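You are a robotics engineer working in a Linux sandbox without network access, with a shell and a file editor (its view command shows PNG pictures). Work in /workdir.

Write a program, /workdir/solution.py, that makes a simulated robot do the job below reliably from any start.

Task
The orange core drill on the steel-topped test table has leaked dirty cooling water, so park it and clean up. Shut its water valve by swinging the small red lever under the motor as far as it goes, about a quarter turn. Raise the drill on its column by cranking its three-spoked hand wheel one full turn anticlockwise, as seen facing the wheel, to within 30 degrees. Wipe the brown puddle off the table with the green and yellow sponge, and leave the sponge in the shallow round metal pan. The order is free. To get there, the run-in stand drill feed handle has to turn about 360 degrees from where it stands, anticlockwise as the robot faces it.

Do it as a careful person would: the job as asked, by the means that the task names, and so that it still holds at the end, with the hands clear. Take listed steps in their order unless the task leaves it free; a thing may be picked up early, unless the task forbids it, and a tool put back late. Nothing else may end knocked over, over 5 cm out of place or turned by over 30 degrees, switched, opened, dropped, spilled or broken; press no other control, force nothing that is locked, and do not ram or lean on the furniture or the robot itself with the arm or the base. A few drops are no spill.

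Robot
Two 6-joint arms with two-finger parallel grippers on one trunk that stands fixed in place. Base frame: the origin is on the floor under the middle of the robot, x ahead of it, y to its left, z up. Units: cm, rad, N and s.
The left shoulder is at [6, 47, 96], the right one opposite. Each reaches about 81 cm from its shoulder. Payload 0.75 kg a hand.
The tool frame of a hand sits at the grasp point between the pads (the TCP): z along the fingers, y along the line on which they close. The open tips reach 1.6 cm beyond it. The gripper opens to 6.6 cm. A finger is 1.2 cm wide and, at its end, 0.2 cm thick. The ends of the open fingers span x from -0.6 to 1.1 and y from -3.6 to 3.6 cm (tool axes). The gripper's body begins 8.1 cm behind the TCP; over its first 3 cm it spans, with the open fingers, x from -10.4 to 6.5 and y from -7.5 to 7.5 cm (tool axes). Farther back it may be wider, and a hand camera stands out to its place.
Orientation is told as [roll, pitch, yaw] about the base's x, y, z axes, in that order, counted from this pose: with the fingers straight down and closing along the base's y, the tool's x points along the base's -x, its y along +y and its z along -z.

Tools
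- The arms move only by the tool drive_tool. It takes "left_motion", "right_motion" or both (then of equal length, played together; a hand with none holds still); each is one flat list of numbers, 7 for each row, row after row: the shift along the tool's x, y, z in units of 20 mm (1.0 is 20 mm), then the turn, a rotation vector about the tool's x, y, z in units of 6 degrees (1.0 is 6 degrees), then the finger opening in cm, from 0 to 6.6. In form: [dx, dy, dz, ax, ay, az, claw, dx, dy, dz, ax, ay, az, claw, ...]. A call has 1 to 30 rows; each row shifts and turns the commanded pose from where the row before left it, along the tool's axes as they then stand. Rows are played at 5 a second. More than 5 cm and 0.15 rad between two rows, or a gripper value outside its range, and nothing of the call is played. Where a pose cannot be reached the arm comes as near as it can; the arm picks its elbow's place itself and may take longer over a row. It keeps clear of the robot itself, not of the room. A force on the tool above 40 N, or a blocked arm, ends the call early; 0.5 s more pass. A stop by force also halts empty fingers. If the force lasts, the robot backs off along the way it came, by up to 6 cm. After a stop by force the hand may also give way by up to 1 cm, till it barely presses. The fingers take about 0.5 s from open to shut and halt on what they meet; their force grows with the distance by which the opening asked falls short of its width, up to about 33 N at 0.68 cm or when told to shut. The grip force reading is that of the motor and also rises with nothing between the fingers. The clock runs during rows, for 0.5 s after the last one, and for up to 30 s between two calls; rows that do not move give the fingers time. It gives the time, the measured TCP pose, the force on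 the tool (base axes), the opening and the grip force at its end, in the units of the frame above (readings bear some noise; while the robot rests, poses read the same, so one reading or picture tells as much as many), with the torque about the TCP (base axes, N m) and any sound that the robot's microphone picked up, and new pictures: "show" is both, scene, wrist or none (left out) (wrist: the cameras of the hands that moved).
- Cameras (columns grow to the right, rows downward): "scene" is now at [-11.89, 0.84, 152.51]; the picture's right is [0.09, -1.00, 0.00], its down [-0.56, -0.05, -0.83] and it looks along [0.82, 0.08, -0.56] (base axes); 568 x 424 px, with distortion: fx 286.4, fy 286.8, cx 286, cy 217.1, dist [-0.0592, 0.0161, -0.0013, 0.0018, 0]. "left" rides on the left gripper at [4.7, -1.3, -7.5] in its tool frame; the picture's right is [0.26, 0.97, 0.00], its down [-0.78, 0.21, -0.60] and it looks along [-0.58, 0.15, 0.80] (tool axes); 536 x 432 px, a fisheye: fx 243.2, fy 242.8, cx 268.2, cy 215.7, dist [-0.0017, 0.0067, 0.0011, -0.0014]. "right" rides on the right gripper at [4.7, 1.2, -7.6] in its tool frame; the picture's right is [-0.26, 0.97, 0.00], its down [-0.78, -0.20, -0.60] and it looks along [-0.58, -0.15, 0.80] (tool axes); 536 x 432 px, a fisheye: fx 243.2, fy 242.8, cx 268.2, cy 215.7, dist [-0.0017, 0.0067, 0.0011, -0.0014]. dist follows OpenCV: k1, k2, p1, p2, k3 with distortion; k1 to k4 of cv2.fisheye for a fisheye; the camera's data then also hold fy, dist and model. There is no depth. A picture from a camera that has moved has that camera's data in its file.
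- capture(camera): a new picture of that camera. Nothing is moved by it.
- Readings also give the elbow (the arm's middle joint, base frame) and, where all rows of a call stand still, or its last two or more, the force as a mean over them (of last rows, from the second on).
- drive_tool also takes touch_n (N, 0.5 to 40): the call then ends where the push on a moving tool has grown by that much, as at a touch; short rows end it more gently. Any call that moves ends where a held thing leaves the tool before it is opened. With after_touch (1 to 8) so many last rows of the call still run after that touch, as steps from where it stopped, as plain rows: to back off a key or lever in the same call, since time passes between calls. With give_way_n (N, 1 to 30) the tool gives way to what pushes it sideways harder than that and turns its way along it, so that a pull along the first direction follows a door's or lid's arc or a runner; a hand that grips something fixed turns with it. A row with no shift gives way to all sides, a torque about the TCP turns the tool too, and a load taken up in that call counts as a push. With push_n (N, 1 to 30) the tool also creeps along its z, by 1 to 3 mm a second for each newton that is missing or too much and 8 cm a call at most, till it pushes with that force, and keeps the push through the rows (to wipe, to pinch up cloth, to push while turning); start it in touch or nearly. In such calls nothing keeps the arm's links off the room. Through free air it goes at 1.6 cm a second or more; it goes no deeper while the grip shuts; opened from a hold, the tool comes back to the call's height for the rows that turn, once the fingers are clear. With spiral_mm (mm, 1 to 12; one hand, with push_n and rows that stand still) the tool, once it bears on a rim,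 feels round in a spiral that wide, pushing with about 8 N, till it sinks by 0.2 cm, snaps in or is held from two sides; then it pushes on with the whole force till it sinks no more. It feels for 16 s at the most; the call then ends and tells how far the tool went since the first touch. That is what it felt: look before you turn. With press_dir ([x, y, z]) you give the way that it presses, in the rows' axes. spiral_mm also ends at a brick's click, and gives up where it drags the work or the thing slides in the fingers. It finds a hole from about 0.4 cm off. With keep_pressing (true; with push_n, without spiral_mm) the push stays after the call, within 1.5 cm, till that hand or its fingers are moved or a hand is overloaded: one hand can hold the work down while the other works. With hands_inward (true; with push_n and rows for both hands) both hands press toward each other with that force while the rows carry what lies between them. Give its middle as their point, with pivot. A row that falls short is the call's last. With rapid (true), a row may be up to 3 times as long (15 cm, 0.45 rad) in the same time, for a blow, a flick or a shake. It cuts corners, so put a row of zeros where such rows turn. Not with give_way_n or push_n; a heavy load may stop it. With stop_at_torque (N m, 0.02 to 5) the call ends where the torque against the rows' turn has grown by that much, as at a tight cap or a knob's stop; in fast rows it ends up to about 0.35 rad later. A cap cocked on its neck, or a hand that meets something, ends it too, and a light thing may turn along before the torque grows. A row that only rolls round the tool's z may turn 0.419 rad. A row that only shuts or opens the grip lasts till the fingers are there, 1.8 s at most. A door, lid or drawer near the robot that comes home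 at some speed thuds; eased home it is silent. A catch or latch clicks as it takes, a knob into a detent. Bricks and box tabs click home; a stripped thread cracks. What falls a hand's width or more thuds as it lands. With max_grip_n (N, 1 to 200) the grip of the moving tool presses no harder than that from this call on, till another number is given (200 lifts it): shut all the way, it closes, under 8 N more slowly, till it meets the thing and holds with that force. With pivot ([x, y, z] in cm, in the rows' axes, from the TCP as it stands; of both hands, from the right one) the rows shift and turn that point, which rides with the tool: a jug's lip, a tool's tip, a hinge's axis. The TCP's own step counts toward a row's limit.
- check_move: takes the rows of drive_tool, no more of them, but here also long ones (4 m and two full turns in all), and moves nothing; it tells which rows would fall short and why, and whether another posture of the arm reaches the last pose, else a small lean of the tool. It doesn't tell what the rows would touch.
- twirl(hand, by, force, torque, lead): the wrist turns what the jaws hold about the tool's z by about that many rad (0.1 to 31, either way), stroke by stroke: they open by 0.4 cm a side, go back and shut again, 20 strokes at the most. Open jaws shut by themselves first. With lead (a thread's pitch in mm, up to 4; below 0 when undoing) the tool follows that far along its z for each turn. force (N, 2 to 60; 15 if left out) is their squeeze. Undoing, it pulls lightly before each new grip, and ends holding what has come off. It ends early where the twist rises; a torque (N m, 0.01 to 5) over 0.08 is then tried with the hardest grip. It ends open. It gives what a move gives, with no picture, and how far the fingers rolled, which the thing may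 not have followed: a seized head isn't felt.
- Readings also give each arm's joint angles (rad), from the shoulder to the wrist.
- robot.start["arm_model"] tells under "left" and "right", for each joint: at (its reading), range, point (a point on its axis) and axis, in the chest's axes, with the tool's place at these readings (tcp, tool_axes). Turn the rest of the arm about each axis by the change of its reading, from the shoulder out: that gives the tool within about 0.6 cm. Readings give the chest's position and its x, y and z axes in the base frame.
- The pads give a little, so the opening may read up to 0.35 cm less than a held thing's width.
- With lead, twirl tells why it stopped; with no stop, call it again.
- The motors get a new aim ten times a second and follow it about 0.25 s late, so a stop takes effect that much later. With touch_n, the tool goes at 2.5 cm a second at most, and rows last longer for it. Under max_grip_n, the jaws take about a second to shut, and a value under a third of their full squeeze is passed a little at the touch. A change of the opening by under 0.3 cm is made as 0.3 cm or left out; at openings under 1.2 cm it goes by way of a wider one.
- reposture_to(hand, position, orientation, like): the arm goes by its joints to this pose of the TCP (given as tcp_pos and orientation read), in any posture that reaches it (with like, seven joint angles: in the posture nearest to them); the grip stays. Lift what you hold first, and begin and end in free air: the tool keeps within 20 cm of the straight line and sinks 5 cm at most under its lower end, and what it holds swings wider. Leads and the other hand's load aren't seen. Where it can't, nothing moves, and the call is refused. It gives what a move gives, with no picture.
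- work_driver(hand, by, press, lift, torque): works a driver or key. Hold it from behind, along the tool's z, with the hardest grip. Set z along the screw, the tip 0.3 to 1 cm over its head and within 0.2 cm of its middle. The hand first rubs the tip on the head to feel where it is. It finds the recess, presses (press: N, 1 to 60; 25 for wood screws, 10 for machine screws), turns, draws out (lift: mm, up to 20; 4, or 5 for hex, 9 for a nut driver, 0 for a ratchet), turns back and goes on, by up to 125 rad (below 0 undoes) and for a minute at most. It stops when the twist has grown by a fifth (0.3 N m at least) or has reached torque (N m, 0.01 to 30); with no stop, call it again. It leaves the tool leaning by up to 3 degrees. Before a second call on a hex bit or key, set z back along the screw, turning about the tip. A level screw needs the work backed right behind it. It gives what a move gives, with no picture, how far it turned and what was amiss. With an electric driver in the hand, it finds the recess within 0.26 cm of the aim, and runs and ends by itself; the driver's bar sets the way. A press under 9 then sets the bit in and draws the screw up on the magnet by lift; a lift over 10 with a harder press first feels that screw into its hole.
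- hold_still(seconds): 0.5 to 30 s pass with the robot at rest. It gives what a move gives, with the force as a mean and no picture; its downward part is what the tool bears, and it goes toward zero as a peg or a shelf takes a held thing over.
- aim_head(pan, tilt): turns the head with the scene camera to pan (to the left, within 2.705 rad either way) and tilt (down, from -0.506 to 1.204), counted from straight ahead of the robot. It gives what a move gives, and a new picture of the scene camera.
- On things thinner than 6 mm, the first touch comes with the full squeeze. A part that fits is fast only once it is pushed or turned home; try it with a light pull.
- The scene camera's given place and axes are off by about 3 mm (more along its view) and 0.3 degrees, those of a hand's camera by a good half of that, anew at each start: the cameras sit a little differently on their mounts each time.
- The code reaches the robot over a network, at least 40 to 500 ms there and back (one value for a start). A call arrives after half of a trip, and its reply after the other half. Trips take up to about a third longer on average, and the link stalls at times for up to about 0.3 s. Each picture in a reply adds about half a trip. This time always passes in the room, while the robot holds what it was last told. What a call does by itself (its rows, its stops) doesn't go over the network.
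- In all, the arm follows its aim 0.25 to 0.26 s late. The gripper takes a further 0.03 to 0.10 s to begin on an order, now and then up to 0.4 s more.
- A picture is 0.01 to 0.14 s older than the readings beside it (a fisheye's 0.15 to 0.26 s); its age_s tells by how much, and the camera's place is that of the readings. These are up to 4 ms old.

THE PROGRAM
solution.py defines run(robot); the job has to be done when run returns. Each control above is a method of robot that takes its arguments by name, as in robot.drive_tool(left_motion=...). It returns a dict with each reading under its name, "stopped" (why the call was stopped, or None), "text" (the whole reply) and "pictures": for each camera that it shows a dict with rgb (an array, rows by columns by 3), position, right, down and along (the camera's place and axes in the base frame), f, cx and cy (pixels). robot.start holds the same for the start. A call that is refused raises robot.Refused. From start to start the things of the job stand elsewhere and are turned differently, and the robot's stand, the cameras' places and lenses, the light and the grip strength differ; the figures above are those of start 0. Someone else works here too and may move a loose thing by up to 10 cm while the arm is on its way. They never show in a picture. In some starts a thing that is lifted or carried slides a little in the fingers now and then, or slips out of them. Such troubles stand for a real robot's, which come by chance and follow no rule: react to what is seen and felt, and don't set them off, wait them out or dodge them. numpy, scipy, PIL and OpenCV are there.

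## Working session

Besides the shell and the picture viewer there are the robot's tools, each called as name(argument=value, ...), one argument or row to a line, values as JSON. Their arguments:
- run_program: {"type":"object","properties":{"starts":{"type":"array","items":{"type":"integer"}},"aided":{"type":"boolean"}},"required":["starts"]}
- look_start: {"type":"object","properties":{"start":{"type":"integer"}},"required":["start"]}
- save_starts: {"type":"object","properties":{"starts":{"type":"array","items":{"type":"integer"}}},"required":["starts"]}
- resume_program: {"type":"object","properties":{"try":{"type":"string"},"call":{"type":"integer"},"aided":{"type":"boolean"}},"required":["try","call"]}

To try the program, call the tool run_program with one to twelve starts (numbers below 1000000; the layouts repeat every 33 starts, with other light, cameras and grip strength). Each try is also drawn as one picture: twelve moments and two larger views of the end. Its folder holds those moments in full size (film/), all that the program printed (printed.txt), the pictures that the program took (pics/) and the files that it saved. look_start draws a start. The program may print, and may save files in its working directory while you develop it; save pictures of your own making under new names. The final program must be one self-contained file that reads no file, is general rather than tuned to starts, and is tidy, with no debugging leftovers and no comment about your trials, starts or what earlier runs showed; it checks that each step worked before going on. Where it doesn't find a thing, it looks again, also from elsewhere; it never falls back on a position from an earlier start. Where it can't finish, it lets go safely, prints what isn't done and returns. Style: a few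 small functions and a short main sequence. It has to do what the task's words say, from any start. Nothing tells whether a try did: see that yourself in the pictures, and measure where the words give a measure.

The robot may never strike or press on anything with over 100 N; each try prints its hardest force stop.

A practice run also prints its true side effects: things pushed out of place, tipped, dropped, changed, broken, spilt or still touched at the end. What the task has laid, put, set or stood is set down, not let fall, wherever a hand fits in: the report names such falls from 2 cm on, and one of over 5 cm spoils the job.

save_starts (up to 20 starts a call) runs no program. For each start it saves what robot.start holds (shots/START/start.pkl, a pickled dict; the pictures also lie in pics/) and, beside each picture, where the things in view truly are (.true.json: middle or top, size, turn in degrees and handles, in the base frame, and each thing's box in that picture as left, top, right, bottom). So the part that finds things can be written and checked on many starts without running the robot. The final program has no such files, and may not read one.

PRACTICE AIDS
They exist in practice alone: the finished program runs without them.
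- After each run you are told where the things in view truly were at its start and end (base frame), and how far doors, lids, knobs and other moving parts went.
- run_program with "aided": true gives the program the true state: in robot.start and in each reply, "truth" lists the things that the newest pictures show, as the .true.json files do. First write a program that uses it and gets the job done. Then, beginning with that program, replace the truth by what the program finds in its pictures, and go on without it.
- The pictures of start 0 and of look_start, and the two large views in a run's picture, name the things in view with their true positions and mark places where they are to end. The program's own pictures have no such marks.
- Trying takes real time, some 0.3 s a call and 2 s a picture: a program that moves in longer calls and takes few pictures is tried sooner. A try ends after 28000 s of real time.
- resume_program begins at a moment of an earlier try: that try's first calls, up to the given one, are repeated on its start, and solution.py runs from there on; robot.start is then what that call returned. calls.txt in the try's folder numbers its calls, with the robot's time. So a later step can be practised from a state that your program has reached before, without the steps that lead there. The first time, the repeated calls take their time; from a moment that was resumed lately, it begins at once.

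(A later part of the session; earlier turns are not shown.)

```bash
cd /workdir; ls; ls src dev; wc -l src/*.py; cat dev/mk.py
```

```text
dev
pics
runs
shots
solution.py
src
src_027
src_030
src_036
src_hook
start0
dev:
a1.py
a2.py
a3.py
a4.py
b1.py
benches.pkl
brief.sh
cam.py
core.py
devlog.py
e1.py
e10.py
e11.py
e12.py
e13.py
e14.py
e15.py
e16.py
e17.py
e18.py
e19.py
e2.py
e20.py
e20h.py
e3.py
e4.py
e5.py
e6.py
e7.py
e8.py
e9.py
ed.py
jumps.py
kin.py
mk.py
mont.py
offline.py
p7_old.py
rect.py
solution_036.py
t1.py
t10.py
t11.py
t12.py
t13.py
t14.py
t15.py
t16.py
t17.py
t18.py
t19.py
t2.py
t20.py
t21.py
t22.py
t23.py
t24.py
t25.py
t26.py
t27.py
t28.py
t29.py
t3.py
t30.py
t31.py
t32.py
t33.py
t34.py
t35.py
t4.py
t40.py
t41.py
t42.py
t43.py
t44.py
t45.py
t46.py
t5.py
t6.py
t7.py
t8.py
t9.py
table.py
truth.py
valve_views.pkl
vf.py
vm.py
x1.py
x2.py
x3.py

src:
p1_base.py
p2_arm.py
p3_see.py
p4_drill.py
p5_valve.py
p6_table.py
p7_sponge.py
p8_clean.py
p9_main.py
  178 src/p1_base.py
  245 src/p2_arm.py
  145 src/p3_see.py
   98 src/p4_drill.py
   75 src/p5_valve.py
   75 src/p6_table.py
  109 src/p7_sponge.py
  190 src/p8_clean.py
   37 src/p9_main.py
 1152 total
"""mk.py main.py [run call]...: builds solution.py from the parts, the dev log and a main; with runs and calls, embeds those moments' states."""
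import sys,glob,pickle,numpy as np
src='\n\n\n'.join(open(f).read().strip() for f in sorted(glob.glob('/workdir/src/p*.py')))+'\n'
if sys.argv[1]=='final':
    open('/workdir/solution.py','w').write(src); sys.exit()
src+='\n'+open('/workdir/dev/devlog.py').read()
states=[]
for run,call in zip(sys.argv[2::2],sys.argv[3::2]):
    d=glob.glob(f'/workdir/runs/{run}')[0]
    t=float([l for l in open(d+'/calls.txt') if l.split()[0]==call][0].split()[1])
    L=[e for e in pickle.load(open(d+'/log.pkl','rb')) if e['r']['clock']<=t+.051];e=L[-1]
    mounts={}
    for f in sorted(glob.glob(d+'/view_*.pkl')):
        v=pickle.load(open(f,'rb'))
        if v.get('mount') is not None: mounts['left' if np.dot(v['p']['right'],(v['state']['pose']@v['pose'])[:3,0])>0 else 'right']=v['mount'].tolist()
    states.append(dict(t=t,mounts=mounts,state={k:(v.tolist() if hasattr(v,'tolist') else v) for k,v in e['state'].items()},
        aims={x['h']:(x['pose'] if x['r']['stopped'] else x['aim']).tolist() for x in L},claws={x['h']:x.get('claw',0) for x in L}))
if states: src+=f'''
def resumed(robot):
    S=min({states},key=lambda s:abs(s['t']-robot.start['clock']))
    robot.start.setdefault('arm_model',{{'left':{{'point':[0,[6,47,0]]}},'right':{{'point':[0,[6,-47,0]]}}}})
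    bench=Bench(np.eye(4))
    for k,v in S['state'].items(): setattr(bench,k,np.array(v) if isinstance(v,list) else v)
    global fit_mount
    robot.start['pictures']=dict(left='left',right='right');fit_mount=lambda n,*a:np.array(S['mounts'].get(n,np.eye(4)))
    arms=[Arm(robot,bench,n) for n in('left','right')]
    for a in arms:
        a.home=np.array([0,-.336,1.585,0,1.9,0]);a.aim=np.array(S['aims'].get(a.name,a.aim));a.claw=S['claws'].get(a.name,WIDE)
    return bench,arms
'''
if sys.argv[1]!='-': src+=open('/workdir/dev/'+sys.argv[1]).read()
open('/workdir/solution.py','w').write(src)
```

```bash
cd /workdir; cat src/p1*.py src/p2*.py src/p3*.py
```

```text
"""Park the core drill (wheel and valve), wipe up its leak and leave the sponge in the pan.

Units are cm, rad and N. Poses are 4x4 matrices in the bench frame: its origin is on the floor under the
hand wheel's shaft, x runs along that shaft into the bench, y to the left and z up.
"""
from contextlib import suppress

import cv2
import numpy as np
from scipy.ndimage import map_coordinates, maximum_filter1d
from scipy.optimize import least_squares
from scipy.sparse.csgraph import dijkstra
from scipy.spatial.transform import Rotation

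X, Y, Z = 0, 1, 2
DEG = np.pi / 180
inv, norm = np.linalg.inv, np.linalg.norm


class Failed(Exception):
    """A step could not be done."""


# ---------------------------------------------------------------- geometry

def turn(axis, angle):
    """Rotations about one axis, one for each angle."""
    T = np.tile(np.eye(4), np.shape(angle) + (1, 1))
    i, j = (axis + 1) % 3, (axis + 2) % 3
    T[..., i, i] = T[..., j, j] = np.cos(angle)
    T[..., j, i], T[..., i, j] = np.sin(angle), -np.sin(angle)
    return T


def xyz(x=0.0, y=0.0, z=0.0):
    return np.stack(np.broadcast_arrays(x, y, z), -1).astype(float)


def shift(by):
    T = np.tile(np.eye(4), np.shape(by)[:-1] + (1, 1))
    T[..., :3, 3] = by
    return T


def lifted(poses, height):
    return shift(xyz(z=height)) @ poses


def spin(vector):
    T = np.eye(4)
    T[:3, :3] = Rotation.from_rotvec(vector).as_matrix()
    return T


def twist(T):
    """The rotation vector of a pose."""
    return Rotation.from_matrix(T[..., :3, :3]).as_rotvec()


def angles_of(T):
    """The roll, pitch and yaw of a pose."""
    yaw = np.arctan2(T[Y, X], T[X, X])
    rest = turn(Z, -yaw) @ T
    return [float(a) for a in (np.arctan2(-rest[Y, Z], rest[Y, Y]), np.arctan2(-rest[Z, X], rest[X, X]), yaw)]


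def place(T):
    return T[..., :3, 3]


def carry(T, points):
    """Points (n, 3) given in the frames T."""
    return points @ T[..., :3, :3].swapaxes(-1, -2) + T[..., None, :3, 3]


def unit(vectors):
    return vectors / norm(vectors, axis=-1, keepdims=True)


def frame(origin, z, about_y):
    """Frames with that z axis and a y axis as near the given one as can be."""
    x = unit(np.cross(about_y, z))
    T = shift(origin + 0 * x)
    T[..., :3, :3] = np.stack(np.broadcast_arrays(x, np.cross(unit(z), x), unit(z)), -1)
    return T


def wrap(angle, period):
    return (angle + period / 2) % period - period / 2


def grid(*ranges):
    """All combinations of the values, as one flat array for each range."""
    return [g.ravel() for g in np.meshgrid(*ranges, indexing="ij")]


def between(A, B, step):
    """Poses on the straight way from A to B, about step cm apart."""
    w = twist(inv(A) @ B)
    n = int(max(norm(place(B) - place(A)), 32 * norm(w)) / step) + 1
    return [shift((place(B) - place(A)) * s) @ A @ spin(w * s) for s in np.arange(1, n + 1) / n]


# ---------------------------------------------------------------- the bench and what stands on it

TOP = 72.0
NEAR, FAR, RIGHT, LEFT = -29.7, 32.4, -62.6, 61.4
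HUB_Z, RISE = 108.5, 8.8 / (2 * np.pi)
GRIP = shift(xyz(-11.9, 0, 15.5)) @ turn(Y, -12 * DEG)
PIVOT = xyz(-1.6, -8.8, 94.2)
LEVER_OPEN, LEVER_SHUT = 10 * DEG, 90 * DEG
SPONGE = xyz(9.4, 6.35, 3.2)
PAN_RADIUS, PAN_HEIGHT = 7.0, 3.0

# Solids are boxes (x from, x to, y from, y to, z from, z to) grown by a radius.
FIXTURES = np.array([
    [NEAR, FAR, RIGHT, LEFT, 0, TOP, 0],  # table
    [0, 22, 34, 58.5, TOP, 89.5, 0],  # control box
    [-1.0, 0, 52.1, 52.1, 77.8, 77.8, 1.8],  # power switch
    [-1.0, 0, 40.4, 40.4, 77.8, 77.8, 1.8],  # volts dial
    [3, 16, 24, 32.5, TOP, 93, 0],  # socket and plug
    [24, FAR, 20, 58, TOP, 106, 0],  # back board
    [-2, 25, 10, 31, TOP, 75, 0],  # cord
    [-8, 8, -9.5, 9.5, TOP, 80, 0],  # foot of the stand
    [-3, 3, 1.5, 8.5, TOP, 155, 0],  # column
    [-3, 25, -58, -17, TOP, 82, 0],  # goggles and ear muffs
])
CARRIAGE = np.array([
    [-4.5, 4.5, -6, 13, 99, 119, 0],  # slide and its lock
    [-3, 3, -5, 1, 110, 125, 0],  # switch
    [0, 0, -13.5, -13.5, 103, 126, 7],  # motor
    [0, 0, -13.8, -13.8, 93.3, 97, 3.3],  # neck
    [0, 0, -13.8, -13.8, 86, 91, 1.5],  # spindle
    [-8.5, -4, 0, 0, HUB_Z, HUB_Z, 1.8],  # hub
])
TRUNK = np.array([[-40, 17.5, -60.5, 60.5, 77.3, 83.3, 1], [-14, 6, 42, 52, 83, 91, 1],
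                  [-14, 6, -52, -42, 83, 91, 1], [-30, -8, -12, 12, 83, 160, 1]])


def balls(centres, radius):
    return np.c_[np.repeat(centres, 2, axis=1), np.broadcast_to(radius, len(centres))]


def gap(points, solids):
    """The distance from each point to the nearest solid."""
    beyond = np.maximum(solids[:, 0:6:2] - points[..., None, :], points[..., None, :] - solids[:, 1:6:2])
    return (norm(np.maximum(beyond, 0), axis=-1) + np.minimum(beyond.max(-1), 0) - solids[:, 6]).min(-1)


class Bench:
    """Where the bench stands, and how far its wheel has been turned."""

    def __init__(self, pose, mount=np.eye(4)):
        self.pose, self.mount = pose, mount
        self.turned = 0.0
        self.pan = self.sponge = self.puddle = None

    def carriage(self, turned=None):
        return shift(xyz(z=RISE * (self.turned if turned is None else turned)))

    def spoke(self, index, turned):
        """The frame of a spoke's grip: z outward along the spoke, y the way that raises the drill."""
        angle = 120 * DEG * index + turned
        return shift(xyz(z=HUB_Z)) @ self.carriage(turned) @ turn(X, -angle) @ GRIP

    def solids(self, turned=None, without=()):
        turned = self.turned if turned is None else turned
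        found = [FIXTURES, CARRIAGE + RISE * turned * np.array([0, 0, 0, 0, 1, 1, 0])]
        along = np.array([-11.5, -9, -6.5, -4.5, -2.5, -0.5, 1.7])
        found += [balls(carry(self.spoke(i, turned), xyz(z=along)), 1.2) for i in range(3) if i not in without]
        if self.pan is not None and "pan" not in without:
            round_ = np.arange(0, 360, 18) * DEG
            found.append(balls(self.pan + xyz(PAN_RADIUS * np.cos(round_), PAN_RADIUS * np.sin(round_), 2.4), 0.7))
        if self.sponge is not None and "sponge" not in without:
            found.append(balls(carry(self.sponge, xyz(*grid([-3, 0, 3], [-1.5, 1.5]))), 1.7))
        return np.vstack(found)


# ---------------------------------------------------------------- arms

ELBOW, FOREARM, HAND = xyz(6, 0, 30), 30.0, 20.0
LOW = np.array([-175, -104, 2, -175, -105, -175]) * DEG
HIGH = np.array([175, 70, 178, 175, 126, 175]) * DEG
STIFFNESS = np.array([190, 160, 260, 70, 120, 50]) * 100.0
LAG_UP, LAG_DOWN = np.array([[0.1, -0.5, 0.25, 0, 0, 0], [-0.15, -1.7, -0.6, 0, 0, 0]]) * DEG
SWEEP = np.array([60, 60, 45, 15, 20, 10])
WIDE = 6.6
TIP = shift(xyz(0.25, 0, 1.6))
BACK, STAND_OFF, REACH = shift(xyz(z=[-7, -5, HAND]))


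def links(q):
    """The frames of the upper arm, the forearm and the tool, seen from the shoulder."""
    upper = turn(Z, q[..., 0]) @ turn(Y, q[..., 1])
    fore = upper @ shift(ELBOW) @ turn(Y, q[..., 2])
    wrist = fore @ shift(xyz(z=FOREARM)) @ turn(Z, q[..., 3]) @ turn(Y, q[..., 4]) @ turn(Z, q[..., 5])
    return upper, fore, wrist @ shift(xyz(z=HAND))


def slack(q):
    """How far postures keep from the joints' ends, a stretched elbow, a straight wrist and the waist's axis."""
    ends = np.minimum(q - LOW - np.array([0, 0, 30, 0, 0, 0]) * DEG, HIGH - q).min(-1)
    outreach = norm(place(links(q)[2] @ inv(REACH))[..., :2], axis=-1)
    return np.nan_to_num(np.min([ends, np.abs(q[..., 4]) - 8 * DEG, outreach * 1.5 * DEG], 0), nan=-1.0)


def find_way(start, goal, free_share):
    """Postures from start to goal, found by growing a tree at random from each till they meet; None if they don't."""
    def grow(tree, target):
        branch = tree[norm((np.array([branch[-1] for branch in tree]) - target) * SWEEP, axis=1).argmin()]
        share = free_share(branch[-1], target)
        tip = target if share == 1 else branch[-1] + 0.7 * share * (target - branch[-1])
        if share > 0 and (slack(tip) > 4 * DEG or tip is start or tip is goal):
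            tree.append(branch + [tip])

    trees, random = ([[start]], [[goal]]), np.random.default_rng(0)
    for _ in range(800):
        small, large = sorted(trees, key=len)
        grow(large, small[-1][-1])
        if large[-1][-1] is small[-1][-1]:
            return trees[0][-1] + trees[1][-1][-2::-1]
        via = small[random.integers(len(small))][-1] + random.uniform(0.1, 0.9) * random.normal(size=6)
        grow(small, np.clip(via, LOW + 8 * DEG, HIGH - 8 * DEG))
    return None


def shortened(way, free_share):
    """The way with its corners cut, from either end in turn."""
    for _ in range(4):
        spots = [q for leg in zip(way, way[1:]) for q in np.linspace(*leg, 5)[1:]]
        spots = [q for q in spots[:-1] if slack(q) > 4 * DEG] + way[-1:]
        way = way[:1]
        while spots:
            k = next((k for k in range(len(spots) - 1, 0, -1) if free_share(way[-1], spots[k]) == 1), 0)
            way, spots = way + [spots[k]], spots[k + 1:]
        way.reverse()
    return way


def hand_balls(opening, side):
    """Balls (x, y, z, radius) that cover a hand, in its tool frame."""
    z = np.array([1.1, 0, -1.3, -2.8, -4.5, -6.5])
    thick = np.minimum(0.2 + 0.5 * (1.6 - z), 4)
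    fingers = [np.c_[xyz(0.25, s * (opening + thick) / 2, z), np.maximum(thick / 2, 0.5)] for s in (-1, 1)]
    rail = [[0, y, -9.8, 2.2] for y in (-5.8, -3, 0, 3, 5.8)]
    rest = [[4.7, -1.3 * side, -8.3, 2.1], [-8, 0, -10.7, 3.0], [-4.5, 0, -12.5, 2.2],
            [0, 0, -13, 3.3], [0, 0, -16.5, 3.3], [0, 0, -20, 3.3]]
    return np.vstack(fingers + [rail, rest])


class Arm:
    """One arm: its kinematics, its clearance from the bench, and the pose that it was last told."""

    def __init__(self, robot, bench, name):
        self.robot, self.bench, self.name = robot, bench, name
        self.side = 1 if name == "left" else -1
        self.signs = np.array([-self.side, 1, 1, -self.side, 1, -self.side])
        shoulder = np.add(robot.start["chest position"], robot.start["arm_model"][name]["point"][1])
        self.shoulder = inv(bench.pose) @ shift(shoulder)
        self.claw = WIDE
        self.read(robot.start)
        self.aim, self.home = self.pose, self.q
        self.mount = fit_mount(robot.start["pictures"][name], bench.pose @ self.pose, self.side)

    def read(self, reply):
        tilt = Rotation.from_euler("xyz", reply[self.name + "_orientation"]).as_rotvec()
        self.pose = inv(self.bench.pose) @ shift(reply[self.name + "_tcp_pos"]) @ spin(tilt) @ turn(Y, np.pi)
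        self.q = np.delete(reply[self.name + "_joint angles"], 2) * self.signs
        self.opening, self.reply = reply[self.name + "_opening"], reply
        self.stopped = reply["stopped"] or ("out of reach" if "out of reach" in reply["text"] else None)

    def tool(self, q):
        return self.shoulder @ links(q)[2]

    def joints(self, poses, way=None):
        """Joint angles for tool poses, the wrist bent that way (1, -1 or as now); NaN where out of reach."""
        way = way or np.copysign(1, self.q[4])
        T = inv(self.shoulder) @ poses
        x, y, z = np.moveaxis(place(T) - HAND * T[..., :3, Z], -1, 0)
        upper, offset = norm(ELBOW), np.arctan2(ELBOW[X], ELBOW[Z])
        cosine = (x * x + y * y + z * z - upper ** 2 - FOREARM ** 2) / (2 * upper * FOREARM)
        bend = np.arccos(np.where(np.abs(cosine) <= 1, cosine, np.nan))
        waist = np.arctan2(y, x)
        lean = np.arctan2(np.hypot(x, y), z) - np.arctan2(FOREARM * np.sin(bend), upper + FOREARM * np.cos(bend))
        W = way * turn(Y, -lean - bend) @ turn(Z, -waist) @ T
        wrist = way * np.arccos(np.clip(way * W[..., 2, 2], -1, 1))
        return np.stack([waist, lean - offset, bend + offset, np.arctan2(W[..., 1, 2], W[..., 0, 2]),
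                         wrist, np.arctan2(W[..., 2, 1], -W[..., 2, 0])], -1)

    def straining(self, pose, force):
        """The aim that makes the soft joints push with this force while the tool is held at the pose."""
        q = self.joints(pose)
        levers = (place(self.tool(q + 1e-4 * np.eye(6))) - place(self.tool(q))) / 1e-4
        return self.tool(q + levers @ force / STIFFNESS)

    def clearance(self, q, solids, opening, beyond=2.0):
        """The room round the arm in each posture; what lies beyond that depth in the tool may touch."""
        upper, fore, tool = (self.shoulder @ T for T in links(q))
        hand = hand_balls(opening, self.side)
        hand = hand[hand[:, Z] < beyond]
        points = np.concatenate([carry(upper, xyz([0, 0, 0, 6], 0, [18, 24, 30, 30])),
                                 carry(fore, xyz(z=[5, 10, 15, 20, 25])), carry(tool, hand[:, :3])], -2)
        radii = np.r_[np.full(9, 3.8), hand[:, 3]]
        own = np.minimum(gap(carry(self.bench.pose, points), TRUNK), norm(points - place(self.shoulder), axis=-1) - 6)
        return (np.minimum(gap(points, solids), own) - radii).min(-1)

    def ease(self, paths, way=None):
        """The postures along each path of poses, and the least slack on it (below 0: cannot be followed)."""
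        q = self.joints(paths, way)
        smooth = np.abs(np.diff(q, axis=-2)).max((-1, -2), initial=0) < 60 * DEG
        return q, np.where(smooth, slack(q).min(-1), -1.0)

    def rate(self, paths, solids, opening, beyond=2.0, way=None):
        """How freely each path can be followed: 1 with ease and room to spare, 0 or less not at all."""
        q, spare = self.ease(paths, way)
        room = np.full(len(paths), -1.0)
        for k in np.flatnonzero(spare > 0):
            room[k] = self.clearance(q[k], solids, opening, beyond).min()
        margins = np.clip([spare / (25 * DEG), room / 2.5], -1, 1)
        return margins.min(0) * (0.8 + 0.2 * margins.max(0))

    def route(self, goal):
        """The postures on a way to the goal that keeps clear of all; near its ends, as clear as those are."""
        def free_share(a, b):
            q = np.linspace(a, b, int(np.abs(b - a) @ SWEEP / 2.5) + 2)[1:]
            wanted = [spare - 0.3 + 0.15 * norm(place(self.tool(q)) - end, axis=-1) for end, spare in ends]
            clear = self.clearance(q, solids, self.claw) >= np.minimum(room, np.minimum(*wanted))
            return np.cumprod(clear).mean()

        solids = self.bench.solids()
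        ends = [(place(self.tool(q)), self.clearance(q, solids, self.claw)) for q in (self.q, goal)]
        for room in (3.5, 2.8, 2.1, 1.4):
            way = find_way(self.q, goal, free_share)
            if way is not None:
                return shortened(way, free_share)
        raise Failed(f"no free way for the {self.name} arm")

    def play(self, poses, claw=None, **options):
        """Drives the tool through the poses, one row each. Tells whether it ran without a stop."""
        self.claw = self.claw if claw is None else claw
        for first in range(0, len(poses), 30):
            aims = np.array([self.aim, *poses[first:first + 30]])
            steps = inv(aims[:-1]) @ aims[1:]
            rows = np.c_[place(steps) / 2, twist(steps) / (6 * DEG), np.full(len(steps), self.claw)]
            self.read(self.robot.drive_tool(**{self.name + "_motion": rows.ravel().tolist()}, **options))
            self.aim = self.pose if self.stopped else aims[-1]
            if self.stopped:
                return False
        return True

    def glide(self, *goals, step=1.5, **options):
        """Straight moves from one pose to the next."""
        if not np.isfinite(goals).all():
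            raise Failed(f"out of the {self.name} arm's reach")
        legs = zip((self.aim,) + goals, goals)
        return self.play([pose for a, b in legs for pose in between(a, b, step)], **options)

    def grip(self, claw):
        self.play([self.aim] * 3, claw)

    def pointing(self, goal):
        """The aim that brings the tool to the goal's place by swinging the hand about the wrist."""
        reach = place(REACH @ inv(self.pose) @ goal)
        return self.aim @ inv(REACH) @ spin(np.cross([0, 0, 1], unit(reach))) @ shift(xyz(z=norm(reach)))

    def lag_toward(self, target):
        """How far the aim has to lead each joint, against its sag and friction, on the way to a posture."""
        lag, miss = np.nan_to_num(self.joints(self.aim) - self.q), target - self.q
        lag = np.where(miss > 0.2 * DEG, np.maximum(lag, LAG_UP), lag)
        return np.where(miss < -0.2 * DEG, np.minimum(lag, LAG_DOWN), lag)

    def move(self, goal, within=0.3, step=1.2):
        """Brings the tool itself, rather than its aim, to the goal."""
        target = self.joints(goal)
        for _ in range(6):
            off, askew = place(inv(self.pose) @ goal), np.abs(target - self.q)[3:].max() > 8 * DEG
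            if norm(off) < within and not askew:
                return True
            sideways = abs(off[Z]) < within and norm(off) < 1 and not askew
            aim = self.pointing(goal) if sideways else self.tool(target + self.lag_toward(target))
            if not norm(place(aim) - place(goal)) < 5 or not (self.glide(aim, step=step) or "held" in self.stopped):
                break
        return norm(place(goal) - place(self.pose)) < 2 * within

    def swing(self, q):
        """Goes by the joints to a posture nearby. Tells whether it got there."""
        goal = self.bench.pose @ self.tool(q) @ turn(Y, -np.pi)
        self.read(self.robot.reposture_to(hand=self.name, position=place(goal).tolist(), orientation=angles_of(goal),
                                          like=np.insert(q * self.signs, 2, 0).tolist()))
        self.aim = self.pose if self.stopped else self.tool(q)
        return not self.stopped and np.abs(self.q - q).max() < 15 * DEG

    def travel(self, goal, way=None):
        """Goes through free air to a pose."""
        target = self.joints(goal, way)
        if not slack(target) > -5 * DEG:
            raise Failed(f"out of the {self.name} arm's reach")
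        for stride in (30, 22, 15, 10):
            vias, stops = self.route(target), []
            for a, b in zip(vias, vias[1:]):
                leg = np.linspace(a, b, int(norm((b - a) * SWEEP) / stride) + 2)[1:-1]
                stops += [*leg[np.abs(leg[:, 4]) > 15 * DEG], b]
            with suppress(self.robot.Refused):
                if all(map(self.swing, stops)):
                    return
        raise Failed(f"the {self.name} arm did not get where it was sent")

    def let_go(self):
        """Opens the fingers and draws them clear: straight up from the table, else back the way they point."""
        if place(self.pose)[Z] < TOP + 8:
            up = self.joints(lifted(self.pose, [0.3, 5]))
            eased, clear = self.tool(up + self.lag_toward(up[1]))
            self.glide(eased, step=0.6)  # the hand drifts as the joints reverse: let that be over before it opens
            self.grip(WIDE)
            self.glide(clear, step=0.5)
        else:
            self.grip(WIDE)
            if self.clearance(self.q, self.bench.solids(), WIDE) < 0.5:
                self.move(self.pose @ STAND_OFF, 0.8)

    def go_home(self):
        if np.abs(self.q - self.home).max() > 5 * DEG:
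            self.travel(self.tool(self.home), 1)
# ---------------------------------------------------------------- seeing

class View:
    """A picture with the pose of its camera, in the given frame."""

    def __init__(self, picture, base=np.eye(4), mount=np.eye(4)):
        self.picture, self.rgb = picture, picture["rgb"].astype(np.float32)
        given = np.eye(4)
        given[:3] = np.transpose([picture[key] for key in ("right", "down", "along", "position")])
        self.pose = inv(base) @ given @ mount

    def colours(self, points):
        """The red, green and blue seen toward each point; NaN where that is outside the picture."""
        p, k = self.picture, self.picture["dist"]
        x, y, z = np.moveaxis((points - place(self.pose)) @ self.pose[:3, :3], -1, 0)
        off = np.arctan2(np.hypot(x, y), z)
        if p["model"] == "fisheye":
            scale = np.polyval([k[3], k[2], k[1], k[0], 1], off ** 2) * off / (np.hypot(x, y) + 1e-9)
            u, v = x * scale, y * scale
        else:
            x, y = x / np.maximum(z, 1e-3), y / np.maximum(z, 1e-3)
            r2 = x * x + y * y
            scale = np.polyval([k[4], k[1], k[0], 1], r2)
            u = x * scale + 2 * k[2] * x * y + k[3] * (r2 + 2 * x * x)
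            v = y * scale + 2 * k[3] * x * y + k[2] * (r2 + 2 * y * y)
        at = np.where(off < 62 * DEG, [p["fy"] * v + p["cy"], p["f"] * u + p["cx"]], -9)
        return np.array([map_coordinates(self.rgb[..., c], at, order=1, cval=np.nan) for c in range(3)])


def patches(plane, mask):
    """The points of each patch of the plane that the mask marks, filled out to its hull; largest first."""
    mask = np.uint8(mask)
    outlines = cv2.findContours(cv2.morphologyEx(mask, cv2.MORPH_OPEN, np.ones((5, 5))), cv2.RETR_EXTERNAL,
                                cv2.CHAIN_APPROX_SIMPLE)[0]
    return sorted((plane[cv2.fillConvexPoly(0 * mask, cv2.convexHull(o), 1) > 0] for o in outlines), key=len)[::-1]


def oblong(points):
    """The middle, the long way, the length and the width of a flat, four-sided patch."""
    middle, ways = points.mean(0), np.linalg.eigh(np.cov(points.T))[1][:, 1:]
    a, b, c, _ = cv2.boxPoints(cv2.minAreaRect(np.float32((points - middle) @ ways))) @ ways.T
    sides = unit(np.array(sorted([a - b, c - b], key=norm, reverse=True)))
    return middle, sides[0], *np.sqrt(12) * (points @ sides.T).std(0)


def fit_outline(view, pose, edges, shade, leeway, reaches):
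    """Moves a frame till its edges (pairs of ends, clockwise as seen) lie where the shade rises most steeply outward.

    Gives the frame and the share of the outline that was found."""
    starts, ends = np.moveaxis(edges, 1, 0)
    points, along = np.vstack(np.linspace(starts, ends, 20)), np.tile(ends - starts, (20, 1))
    eye, focal = place(view.pose), view.picture["f"]

    def moved(x):
        return pose @ shift(x[:3]) @ spin(x[3:])

    def normals(x):
        return unit(np.cross(carry(moved(x), points) - eye, along @ moved(x)[:3, :3].T))

    def misfit(x):
        return np.r_[(normals(x) * rays).sum(1)[sharp] * focal / 0.7, x / leeway]

    x = np.zeros(6)
    for reach in reaches:
        pixels = np.arange(-reach, reach, 0.25)[:, None, None]
        across = unit(carry(moved(x), points) - eye) + pixels * normals(x) / focal
        level = shade(*view.colours(eye + across))
        rise = np.nan_to_num(level[12:] - level[:-12])
        rays, sharp = across[rise.argmax(0) + 6, np.arange(len(points))], rise.max(0) > 1
        fit = least_squares(misfit, x, loss="cauchy", x_scale=leeway)
        x = fit.x
    return moved(x), (np.abs(fit.fun[:-6]) < 2).sum() / len(points)


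def fit_mount(picture, tool, side):
    """The error of a hand camera's mount, from where it shows the open fingers."""
    edges = xyz([[-0.43, -0.16], [1.14, 2.36], [-0.36, -1.16], [2.06, 0.97]],
                side * np.array([[-3.35], [-3.35], [3.35], [3.35]]), [[-2.5, 1], [1, -2.5], [1, -2.5], [-2.5, 1]])
    view = View(picture, tool)
    fingers, _ = fit_outline(view, np.eye(4), edges[:, ::side], lambda r, g, b: 4 * np.log(r + g + b + 40),
                             np.repeat([0.3, 0.003], 3), (16, 6))
    return inv(view.pose) @ inv(fingers) @ view.pose


def scene_view(robot, bench):
    return View(robot.capture(camera="scene")["pictures"]["scene"], bench.pose, bench.mount)


def hand_view(arm):
    return View(arm.robot.capture(camera=arm.name)["pictures"][arm.name], arm.bench.pose, arm.mount)


def table_edges():
    """Points along the free edges of the table top, and the way inward from each."""
    sides = [((NEAR, RIGHT), (NEAR, LEFT), (1, 0)), ((FAR, RIGHT), (FAR, 15), (-1, 0)),
             ((NEAR, RIGHT), (FAR, RIGHT), (0, 1)), ((NEAR, LEFT), (0, LEFT), (0, -1))]
    rows = np.array([[*p, TOP, *inward, 0] for a, b, inward in sides
                     for p in np.linspace(a, b, int(norm(np.subtract(a, b))))[2:-2]])
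    return rows[:, :3], rows[:, 3:]


def rough_bench(view):
    """x, y and yaw of the bench, from the outline of its bright top seen from above."""
    edge, inward = table_edges()
    floor = xyz(*np.meshgrid(np.arange(-100, 200), np.arange(-150, 150), indexing="ij"), TOP)
    above = np.nan_to_num(np.clip(view.colours(floor).min(0), 60, 160), nan=110)
    matches = []
    for yaw in np.arange(-80, 81, 2) * DEG:
        outline = np.zeros((151, 151), np.float32)
        for depth in (-3, -1.5, 1.5, 3):
            cells = np.round(carry(turn(Z, yaw), edge + depth * inward)).astype(int) + 75
            np.add.at(outline, (cells[:, X], cells[:, Y]), np.sign(depth))
        match = cv2.filter2D(above, -1, outline)
        matches.append((match.max(), *floor.reshape(-1, 3)[match.argmax(), :2], yaw))
    return max(matches)[1:]


def fit_bench(picture):
    """The bench, with the error of the scene camera's mount fitted to the table's edges; None if not seen."""
    edge, inward = table_edges()
    given = View(picture).pose

    def guess(x):
        tilt = spin(x[3] * given[:3, X] + x[4] * np.cross(given[:3, X], [0, 0, 1]))
        true = shift(place(given) + xyz(z=x[5])) @ tilt @ shift(-place(given)) @ given
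        return Bench(shift(xyz(*x[:2])) @ turn(Z, x[2]), inv(given) @ true)

    def misfit(x):
        bench = guess(x)
        camera = inv(bench.pose) @ given @ bench.mount
        normal = np.cross(edge - place(camera), np.cross(inward, [0, 0, 1]))
        off = (normal * (rays @ camera[:3, :3].T)).sum(1) / norm(normal, axis=1) / norm(rays, axis=1)
        return np.r_[off[sharp] * picture["f"] / 0.5, x[3:] / [0.008, 0.008, 0.6]]

    x = np.r_[rough_bench(View(picture)), 0, 0, 0]
    for reach in (3, 1.5, 1.5):
        view = View(picture, guess(x).pose, guess(x).mount)
        across = edge[:, None] + np.arange(-reach - 0.3, reach + 0.3, 0.05)[:, None] * inward[:, None]
        light = view.colours(across).min(0)
        rise = np.nan_to_num(light[:, 12:] - light[:, :-12])
        sharp = rise.max(1) > 35
        rays = carry(inv(view.pose), across[np.arange(len(edge)), rise.argmax(1) + 6])
        fit = least_squares(misfit, x, loss="cauchy")
        x = fit.x
    return guess(x) if (np.abs(fit.fun[:-3]) < 2).sum() > 0.4 * len(edge) else None
```

```bash
cd /workdir; cat src/p4*.py src/p5*.py src/p6*.py
```

```text
# ---------------------------------------------------------------- the hand wheel

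FULL_TURN = 357 * DEG
BRACE, CLASP = 15.0, 1.6


def spoke_outline(view, spokes):
    """How plainly the picture shows both edges of a spoke, a steel rod with a black grip, in each frame."""
    along = np.arange(-10.5, 2.1, 0.5)
    radius = np.where(along > -3.3, 1.05, 0.6)[:, None]
    centres = carry(spokes, xyz(z=along))
    sight = centres - place(view.pose)
    side = unit(np.cross(spokes[..., None, :3, Z], sight))
    blur = 0.17 + 0.003 * norm(sight, axis=-1, keepdims=True)
    edges = []
    for sign in (-1, 1):
        inner, outer = (np.sqrt(view.colours(centres + sign * side * (radius + b))) for b in (-blur, blur))
        plain = np.where(along > -3.3, np.clip(11 - inner.max(0), -1, 3) / 3, 1)
        edges.append(np.nan_to_num(np.minimum(norm(inner - outer, axis=0) / 5, 1) * plain).mean(-1))
    return np.minimum(*edges) + np.add(*edges) / 2


def seen_turn(view, bench, indices, doubt):
    """How far the wheel has been turned, by where these spokes' grips are seen; None if they are not."""
    angles, aside = grid(bench.turned + np.arange(-doubt, doubt, 0.5 * DEG), np.arange(-1.6, 1.7, 0.4))
    match = np.mean([spoke_outline(view, bench.spoke(i, angles) @ shift(xyz(y=aside))) for i in indices], 0)
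    return (angles + aside / GRIP[Z, 3])[match.argmax()] if match.max() > 0.8 else None


def swung(wrist, spokes):
    """The poses of a hand that reaches from one wrist point to each of the spokes."""
    reach, outward = place(spokes) - wrist, spokes[..., :3, Z]
    across = reach - outward * (reach * outward).sum(-1, keepdims=True)
    z = across + outward * np.sqrt(HAND ** 2 - (across * across).sum(-1, keepdims=True))
    return frame(wrist + z, z, np.cross(outward, z))


def plan_stroke(arm):
    """The spoke, end angle, wrist point and wrist bend for a stroke that the wrist can make alone."""
    bench, plans = arm.bench, []
    left = FULL_TURN - bench.turned
    for index, share, way in zip(*grid(range(3), [1, 0.75, 0.5, 0.25], [-1, 1])):
        angles = bench.turned + np.linspace(0, share * left / np.ceil(left / (140 * DEG)), 13)
        wrist = place(bench.carriage(angles[7])) + xyz(-24.7, 0, HUB_Z + 0.4)
        path = swung(wrist, bench.spoke(index, np.r_[angles, angles[-1] + 12 * DEG]))
        q, spare = arm.ease(np.r_[[path[0] @ BACK], path, [path[-2] @ BACK]], way)
        if spare > 0:
            room = min(arm.clearance(q[k + 1], bench.solids(angles[k], [index]), WIDE) for k in range(13))
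            rightward = -place(path)[:, Y].mean() / GRIP[Z, 3]
            worth = angles[-1] - angles[0] + min(spare, 25 * DEG) + 0.3 * rightward - 0.05 * np.abs(q[0] - arm.q).max()
            plans += [(worth, index, angles[-1], wrist, way)] if room > 1 else []
    if not plans:
        raise Failed("no spoke of the hand wheel is within reach")
    return max(plans, key=lambda plan: plan[0])[1:]


def crank(arm, index, turned, until):
    """Turns the wheel by the gripped spoke: the wrist swings it round while the big joints brace."""
    bench, lead, stalls = arm.bench, 2 * DEG, 0
    wrist = place(arm.pose @ inv(REACH))
    while turned < until - 3 * DEG and stalls < 4 and arm.opening > 0.8:
        angles = np.linspace(turned, min(turned + 24 * DEG, until), 6)[1:]
        forces = BRACE * bench.spoke(index, angles)[:, :3, Y]
        ran = arm.glide(*map(arm.straining, swung(wrist, bench.spoke(index, angles + lead)), forces), step=1.8)
        near = turned + np.arange(-30, 60, 0.5) * DEG
        now = near[norm(place(bench.spoke(index, near)) - place(arm.pose), axis=1).argmin()]
        lead = min(lead + 0.7 * (angles[-1] - now), 14 * DEG) if ran else lead
        stalls = 0 if now > turned + 2 * DEG else stalls + 1
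        bench.turned = turned = now
    arm.glide(shift(xyz(z=1)) @ arm.pose)


def stroke(arm):
    """Grips a spoke, cranks it as far as the wrist allows and lets go."""
    bench = arm.bench
    index, until, wrist, way = plan_stroke(arm)
    ready = swung(wrist, bench.spoke(index, bench.turned)) @ BACK
    arm.travel(ready, way)
    arm.move(ready, 1.0)
    turned = seen_turn(hand_view(arm), bench, [index], 8 * DEG) or bench.turned
    if arm.move(swung(wrist, bench.spoke(index, turned)), 0.5):
        arm.grip(CLASP)
        crank(arm, index, turned, until)
        arm.grip(WIDE)
    arm.glide(arm.aim @ BACK)


def raise_drill(arm):
    bench = arm.bench
    for _ in range(9):
        bench.turned = seen_turn(scene_view(arm.robot, bench), bench, range(3), 30 * DEG) or bench.turned
        if bench.turned > FULL_TURN - 12 * DEG:
            break
        stroke(arm)
    if abs(bench.turned - FULL_TURN) > 25 * DEG:
        raise Failed(f"the hand wheel has turned {bench.turned / DEG:.0f} degrees instead of 360")
# ---------------------------------------------------------------- the water valve

LEVER_LENGTH = 5.4
ENTRY, CONTACT = xyz(0, -2.4, -4.5), xyz(0, -1.5, -3.6)


def seen_lever(view, pivot):
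    """The pivot and the angle of the lever, the purest red near the expected pivot; None if not seen."""
    plane = pivot + xyz(0, *np.meshgrid(np.arange(-7, 13, 0.07), np.arange(-11, 6, 0.07)))
    red, green, blue = view.colours(plane)
    orange = np.where(red > 1.4 * np.maximum(green, blue) + 45, (green - blue) / (red + 1), 1)
    purest = min(np.quantile(orange, 0.008), 0.05)
    for middle, along, length, width in map(oblong, patches(plane, orange < purest + 0.03)):
        along *= np.sign(along[Y] - along[Z])
        found = middle + (middle - place(view.pose)) * (LEVER_LENGTH / length - 1) - 2.15 * along
        if 4 < length < 7 and 0.7 < width < 2 and abs(found - pivot)[Z] < 2.5:
            return found, np.arctan2(along[Y], -along[Z])
    return None


def lever_path(pivot, start, end, facing):
    """The poses in which the shut fingers come behind the lever and follow it from one angle to the other."""
    arc = carry(turn(X, np.linspace(start, end, 8)), CONTACT[None])[:, 0]
    return shift(pivot + np.vstack([carry(turn(X, start), ENTRY), arc])) @ facing @ shift(xyz(x=-0.25))


def plan_push(arm, pivot):
    """The tool's orientation and the wrist's bend for pushing the lever round."""
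    plans, solids, leans = [], arm.bench.solids(), np.arange(-30, 31, 15) * DEG
    for yaw, pitch, roll, way in zip(*grid(leans, leans, 2 * leans, [-1, 1])):
        facing = turn(Z, yaw) @ turn(Y, pitch) @ frame(xyz(), xyz(x=1), xyz(y=-1)) @ turn(Z, roll)
        path = lever_path(pivot, LEVER_OPEN, LEVER_SHUT, facing)
        q, spare = arm.ease(np.r_[[path[0] @ STAND_OFF], path], way)
        if spare > 0:
            room = min(arm.clearance(q, solids, 0, beyond=-5).min(), 3)
            worth = min(spare, 25 * DEG) + 0.3 * room - 0.4 * norm([yaw, pitch, roll / 2]) + 0.02 * way * arm.q[4]
            plans += [(worth, facing, way)] if room > 1 else []
    if not plans:
        raise Failed("the water valve is out of reach")
    return max(plans, key=lambda plan: plan[0])[1:]


def push_lever(arm, path):
    arm.grip(0)
    arm.move(path[0] @ shift(xyz(z=-2.5)), 0.4)
    if arm.move(path[0], 0.45):
        swing = [arm.pointing(pose) for pose in path[1:]]
        arm.glide(*swing, step=0.6)
        arm.glide(swing[3])
    arm.glide(arm.aim @ STAND_OFF)
    arm.grip(WIDE)


def shut_valve(arm):
    """Pushes the lever round till it is seen at the end of its swing, or near it and going no farther."""
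    pivot, angles = PIVOT + place(arm.bench.carriage()), []
    facing, way = plan_push(arm, pivot)
    look = lever_path(xyz(), 30 * DEG, LEVER_SHUT, facing)[1] @ STAND_OFF
    arm.travel(shift(pivot) @ look @ shift(xyz(z=-1)), way)
    for attempt in range(8):
        arm.move(shift(pivot) @ look, 0.7)
        seen = seen_lever(hand_view(arm), pivot)
        if seen is None:
            pivot = pivot + (xyz(-0.5, 2, -1.5) if attempt % 2 else xyz(-0.5, -2, 1))
            continue
        centred, (pivot, angle) = norm(seen[0] - pivot) < 1.5, seen
        if centred:
            angles.append(angle)
            slant = angles[0] - LEVER_OPEN  # the hand camera's own roll shows in the open lever's angle
            shut = LEVER_SHUT + (slant if abs(slant) < 8 * DEG else 0)
            stuck = len(angles) > 1 and angle < angles[-2] + 1.5 * DEG
            if angle > shut - (8 if stuck else 2) * DEG:
                return
            push_lever(arm, lever_path(pivot, angle, shut + 30 * DEG, facing))
    raise Failed("the water valve is not shut")
# ---------------------------------------------------------------- finding the sponge, the pan and the puddle

def front_of_table(z, step):
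    return xyz(*np.meshgrid(np.arange(NEAR - 4, 3, step), np.arange(10, LEFT + 6, step), indexing="ij"), z)


def seen_sponge(view):
    """The frame of the sponge, x along it, from its green top; None if not seen."""
    plane = front_of_table(TOP + SPONGE[Z], 0.1)
    red, green, blue = view.colours(plane)
    for points in patches(plane, (2 * green - red - blue > 0.48 * green + 7) & (green > 1.25 * red)):
        middle, along, length, width = oblong(points)
        sponge, sight = turn(Z, np.arctan2(along[Y], along[X])), middle - place(view.pose)
        across = unit(np.cross(sight, [0, 0, 1]))
        scale = norm(across @ sponge[:3, :3] * SPONGE) / (np.sqrt(12) * (points @ across).std())
        if 0.7 < scale < 1.25 and 8.4 < length * scale < 12.5 and 5.6 < width * scale < 9:
            return shift(middle + sight * (scale - 1) * (norm(sight) < 25) - xyz(z=SPONGE[Z] / 2)) @ sponge
    return None


def fit_sponge(view, sponge):
    """The frame of the sponge, tilt included, from the outline of its green layer."""
    outward = xyz([1, 0, -1, 0], [0, 1, 0, -1])
    in_view = outward @ place(inv(sponge) @ view.pose) > np.abs(outward) @ SPONGE / 2
    sunk = np.where(in_view[:, None], xyz(z=0.7), 0.06 * outward + xyz(z=0.1))
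    middles = (outward + xyz(z=1)) * SPONGE / 2 - sunk
    edges = middles[:, None] + np.cross([0, 0, 1], outward)[:, None] * SPONGE * [[0.38], [-0.38]]
    sponge, share = fit_outline(view, sponge, edges[:, ::-1], lambda r, g, b: -np.maximum(g - np.maximum(r, b), 0) / 8,
                                np.repeat([3, 0.1], 3), (25, 12, 6))
    if share < 0.6:
        raise Failed("the sponge does not lie as expected")
    return sponge


def rim_match(view, middles):
    """How well the pan's bright rim shows, for each of these places for the middle of its floor."""
    round_, radii = np.arange(0, 360, 5)[:, None] * DEG, PAN_RADIUS + np.array([-0.7, -0.15, 0.4])
    rings, match = xyz(radii * np.cos(round_), radii * np.sin(round_), PAN_HEIGHT), []
    for some in np.array_split(middles, 20):
        colours = view.colours(some[:, None, None] + rings)
        grey = np.where(colours.min(0) > 0.6 * colours.max(0) + 15, colours.min(0), np.nan)
        inner, rim, outer = np.moveaxis(np.log(grey + 20) / 0.12, -1, 0)
        match.append(np.nan_to_num(np.clip([rim - inner, rim - outer], -1, 1)).mean((0, 2)))
    return np.concatenate(match)


def seen_pan(view):
    """The middle of the pan's floor; None if not seen."""
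    middles = xyz(*grid(np.arange(NEAR, -6, 0.3), np.arange(25, LEFT, 0.3)), TOP)
    match = rim_match(view, middles)
    return middles[match.argmax()] if match.max() > 0.28 else None


def pan_offset(view, expected):
    """How far the pan is from its expected place, where the held sponge hides it unless it has been moved."""
    offsets = xyz(*grid(*[np.arange(-9, 9.1, 0.25)] * 2, [-1, -0.5, 0, 0.5, 1]))
    match = rim_match(view, expected + offsets) - 0.01 * norm(offsets, axis=1)
    return offsets[match.argmax()] * xyz(1, 1) if match.max() > 0.14 else xyz()


def seen_stains(view):
    """The patches of the table top that are tinted brown, largest first; the sponge's yellow is left out."""
    plane = front_of_table(TOP, 0.15)
    red, _, blue = view.colours(plane)
    steel = (gap(plane + xyz(z=3), FIXTURES) > 2.9) & (gap(plane, FIXTURES[:1]) < 0.1) & (red > 70)
    tint = (red - blue) / (red + 20)
    tint -= np.median(tint[steel])
    foam = cv2.dilate(np.uint8((tint > 0.47) & (red > 70)), np.ones((25, 25))) > 0
    brown = cv2.morphologyEx(np.uint8(steel & ~foam & (tint > 0.09)), cv2.MORPH_OPEN, np.ones((5, 5)))
    return patches(plane, cv2.morphologyEx(brown, cv2.MORPH_CLOSE, np.ones((11, 11))))  # closed across the glints


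def seen_puddle(view):
    """Points of the puddle, the one large stain; None if not seen."""
    return next((stain for stain in seen_stains(view) if len(stain) > 1200), None)
```

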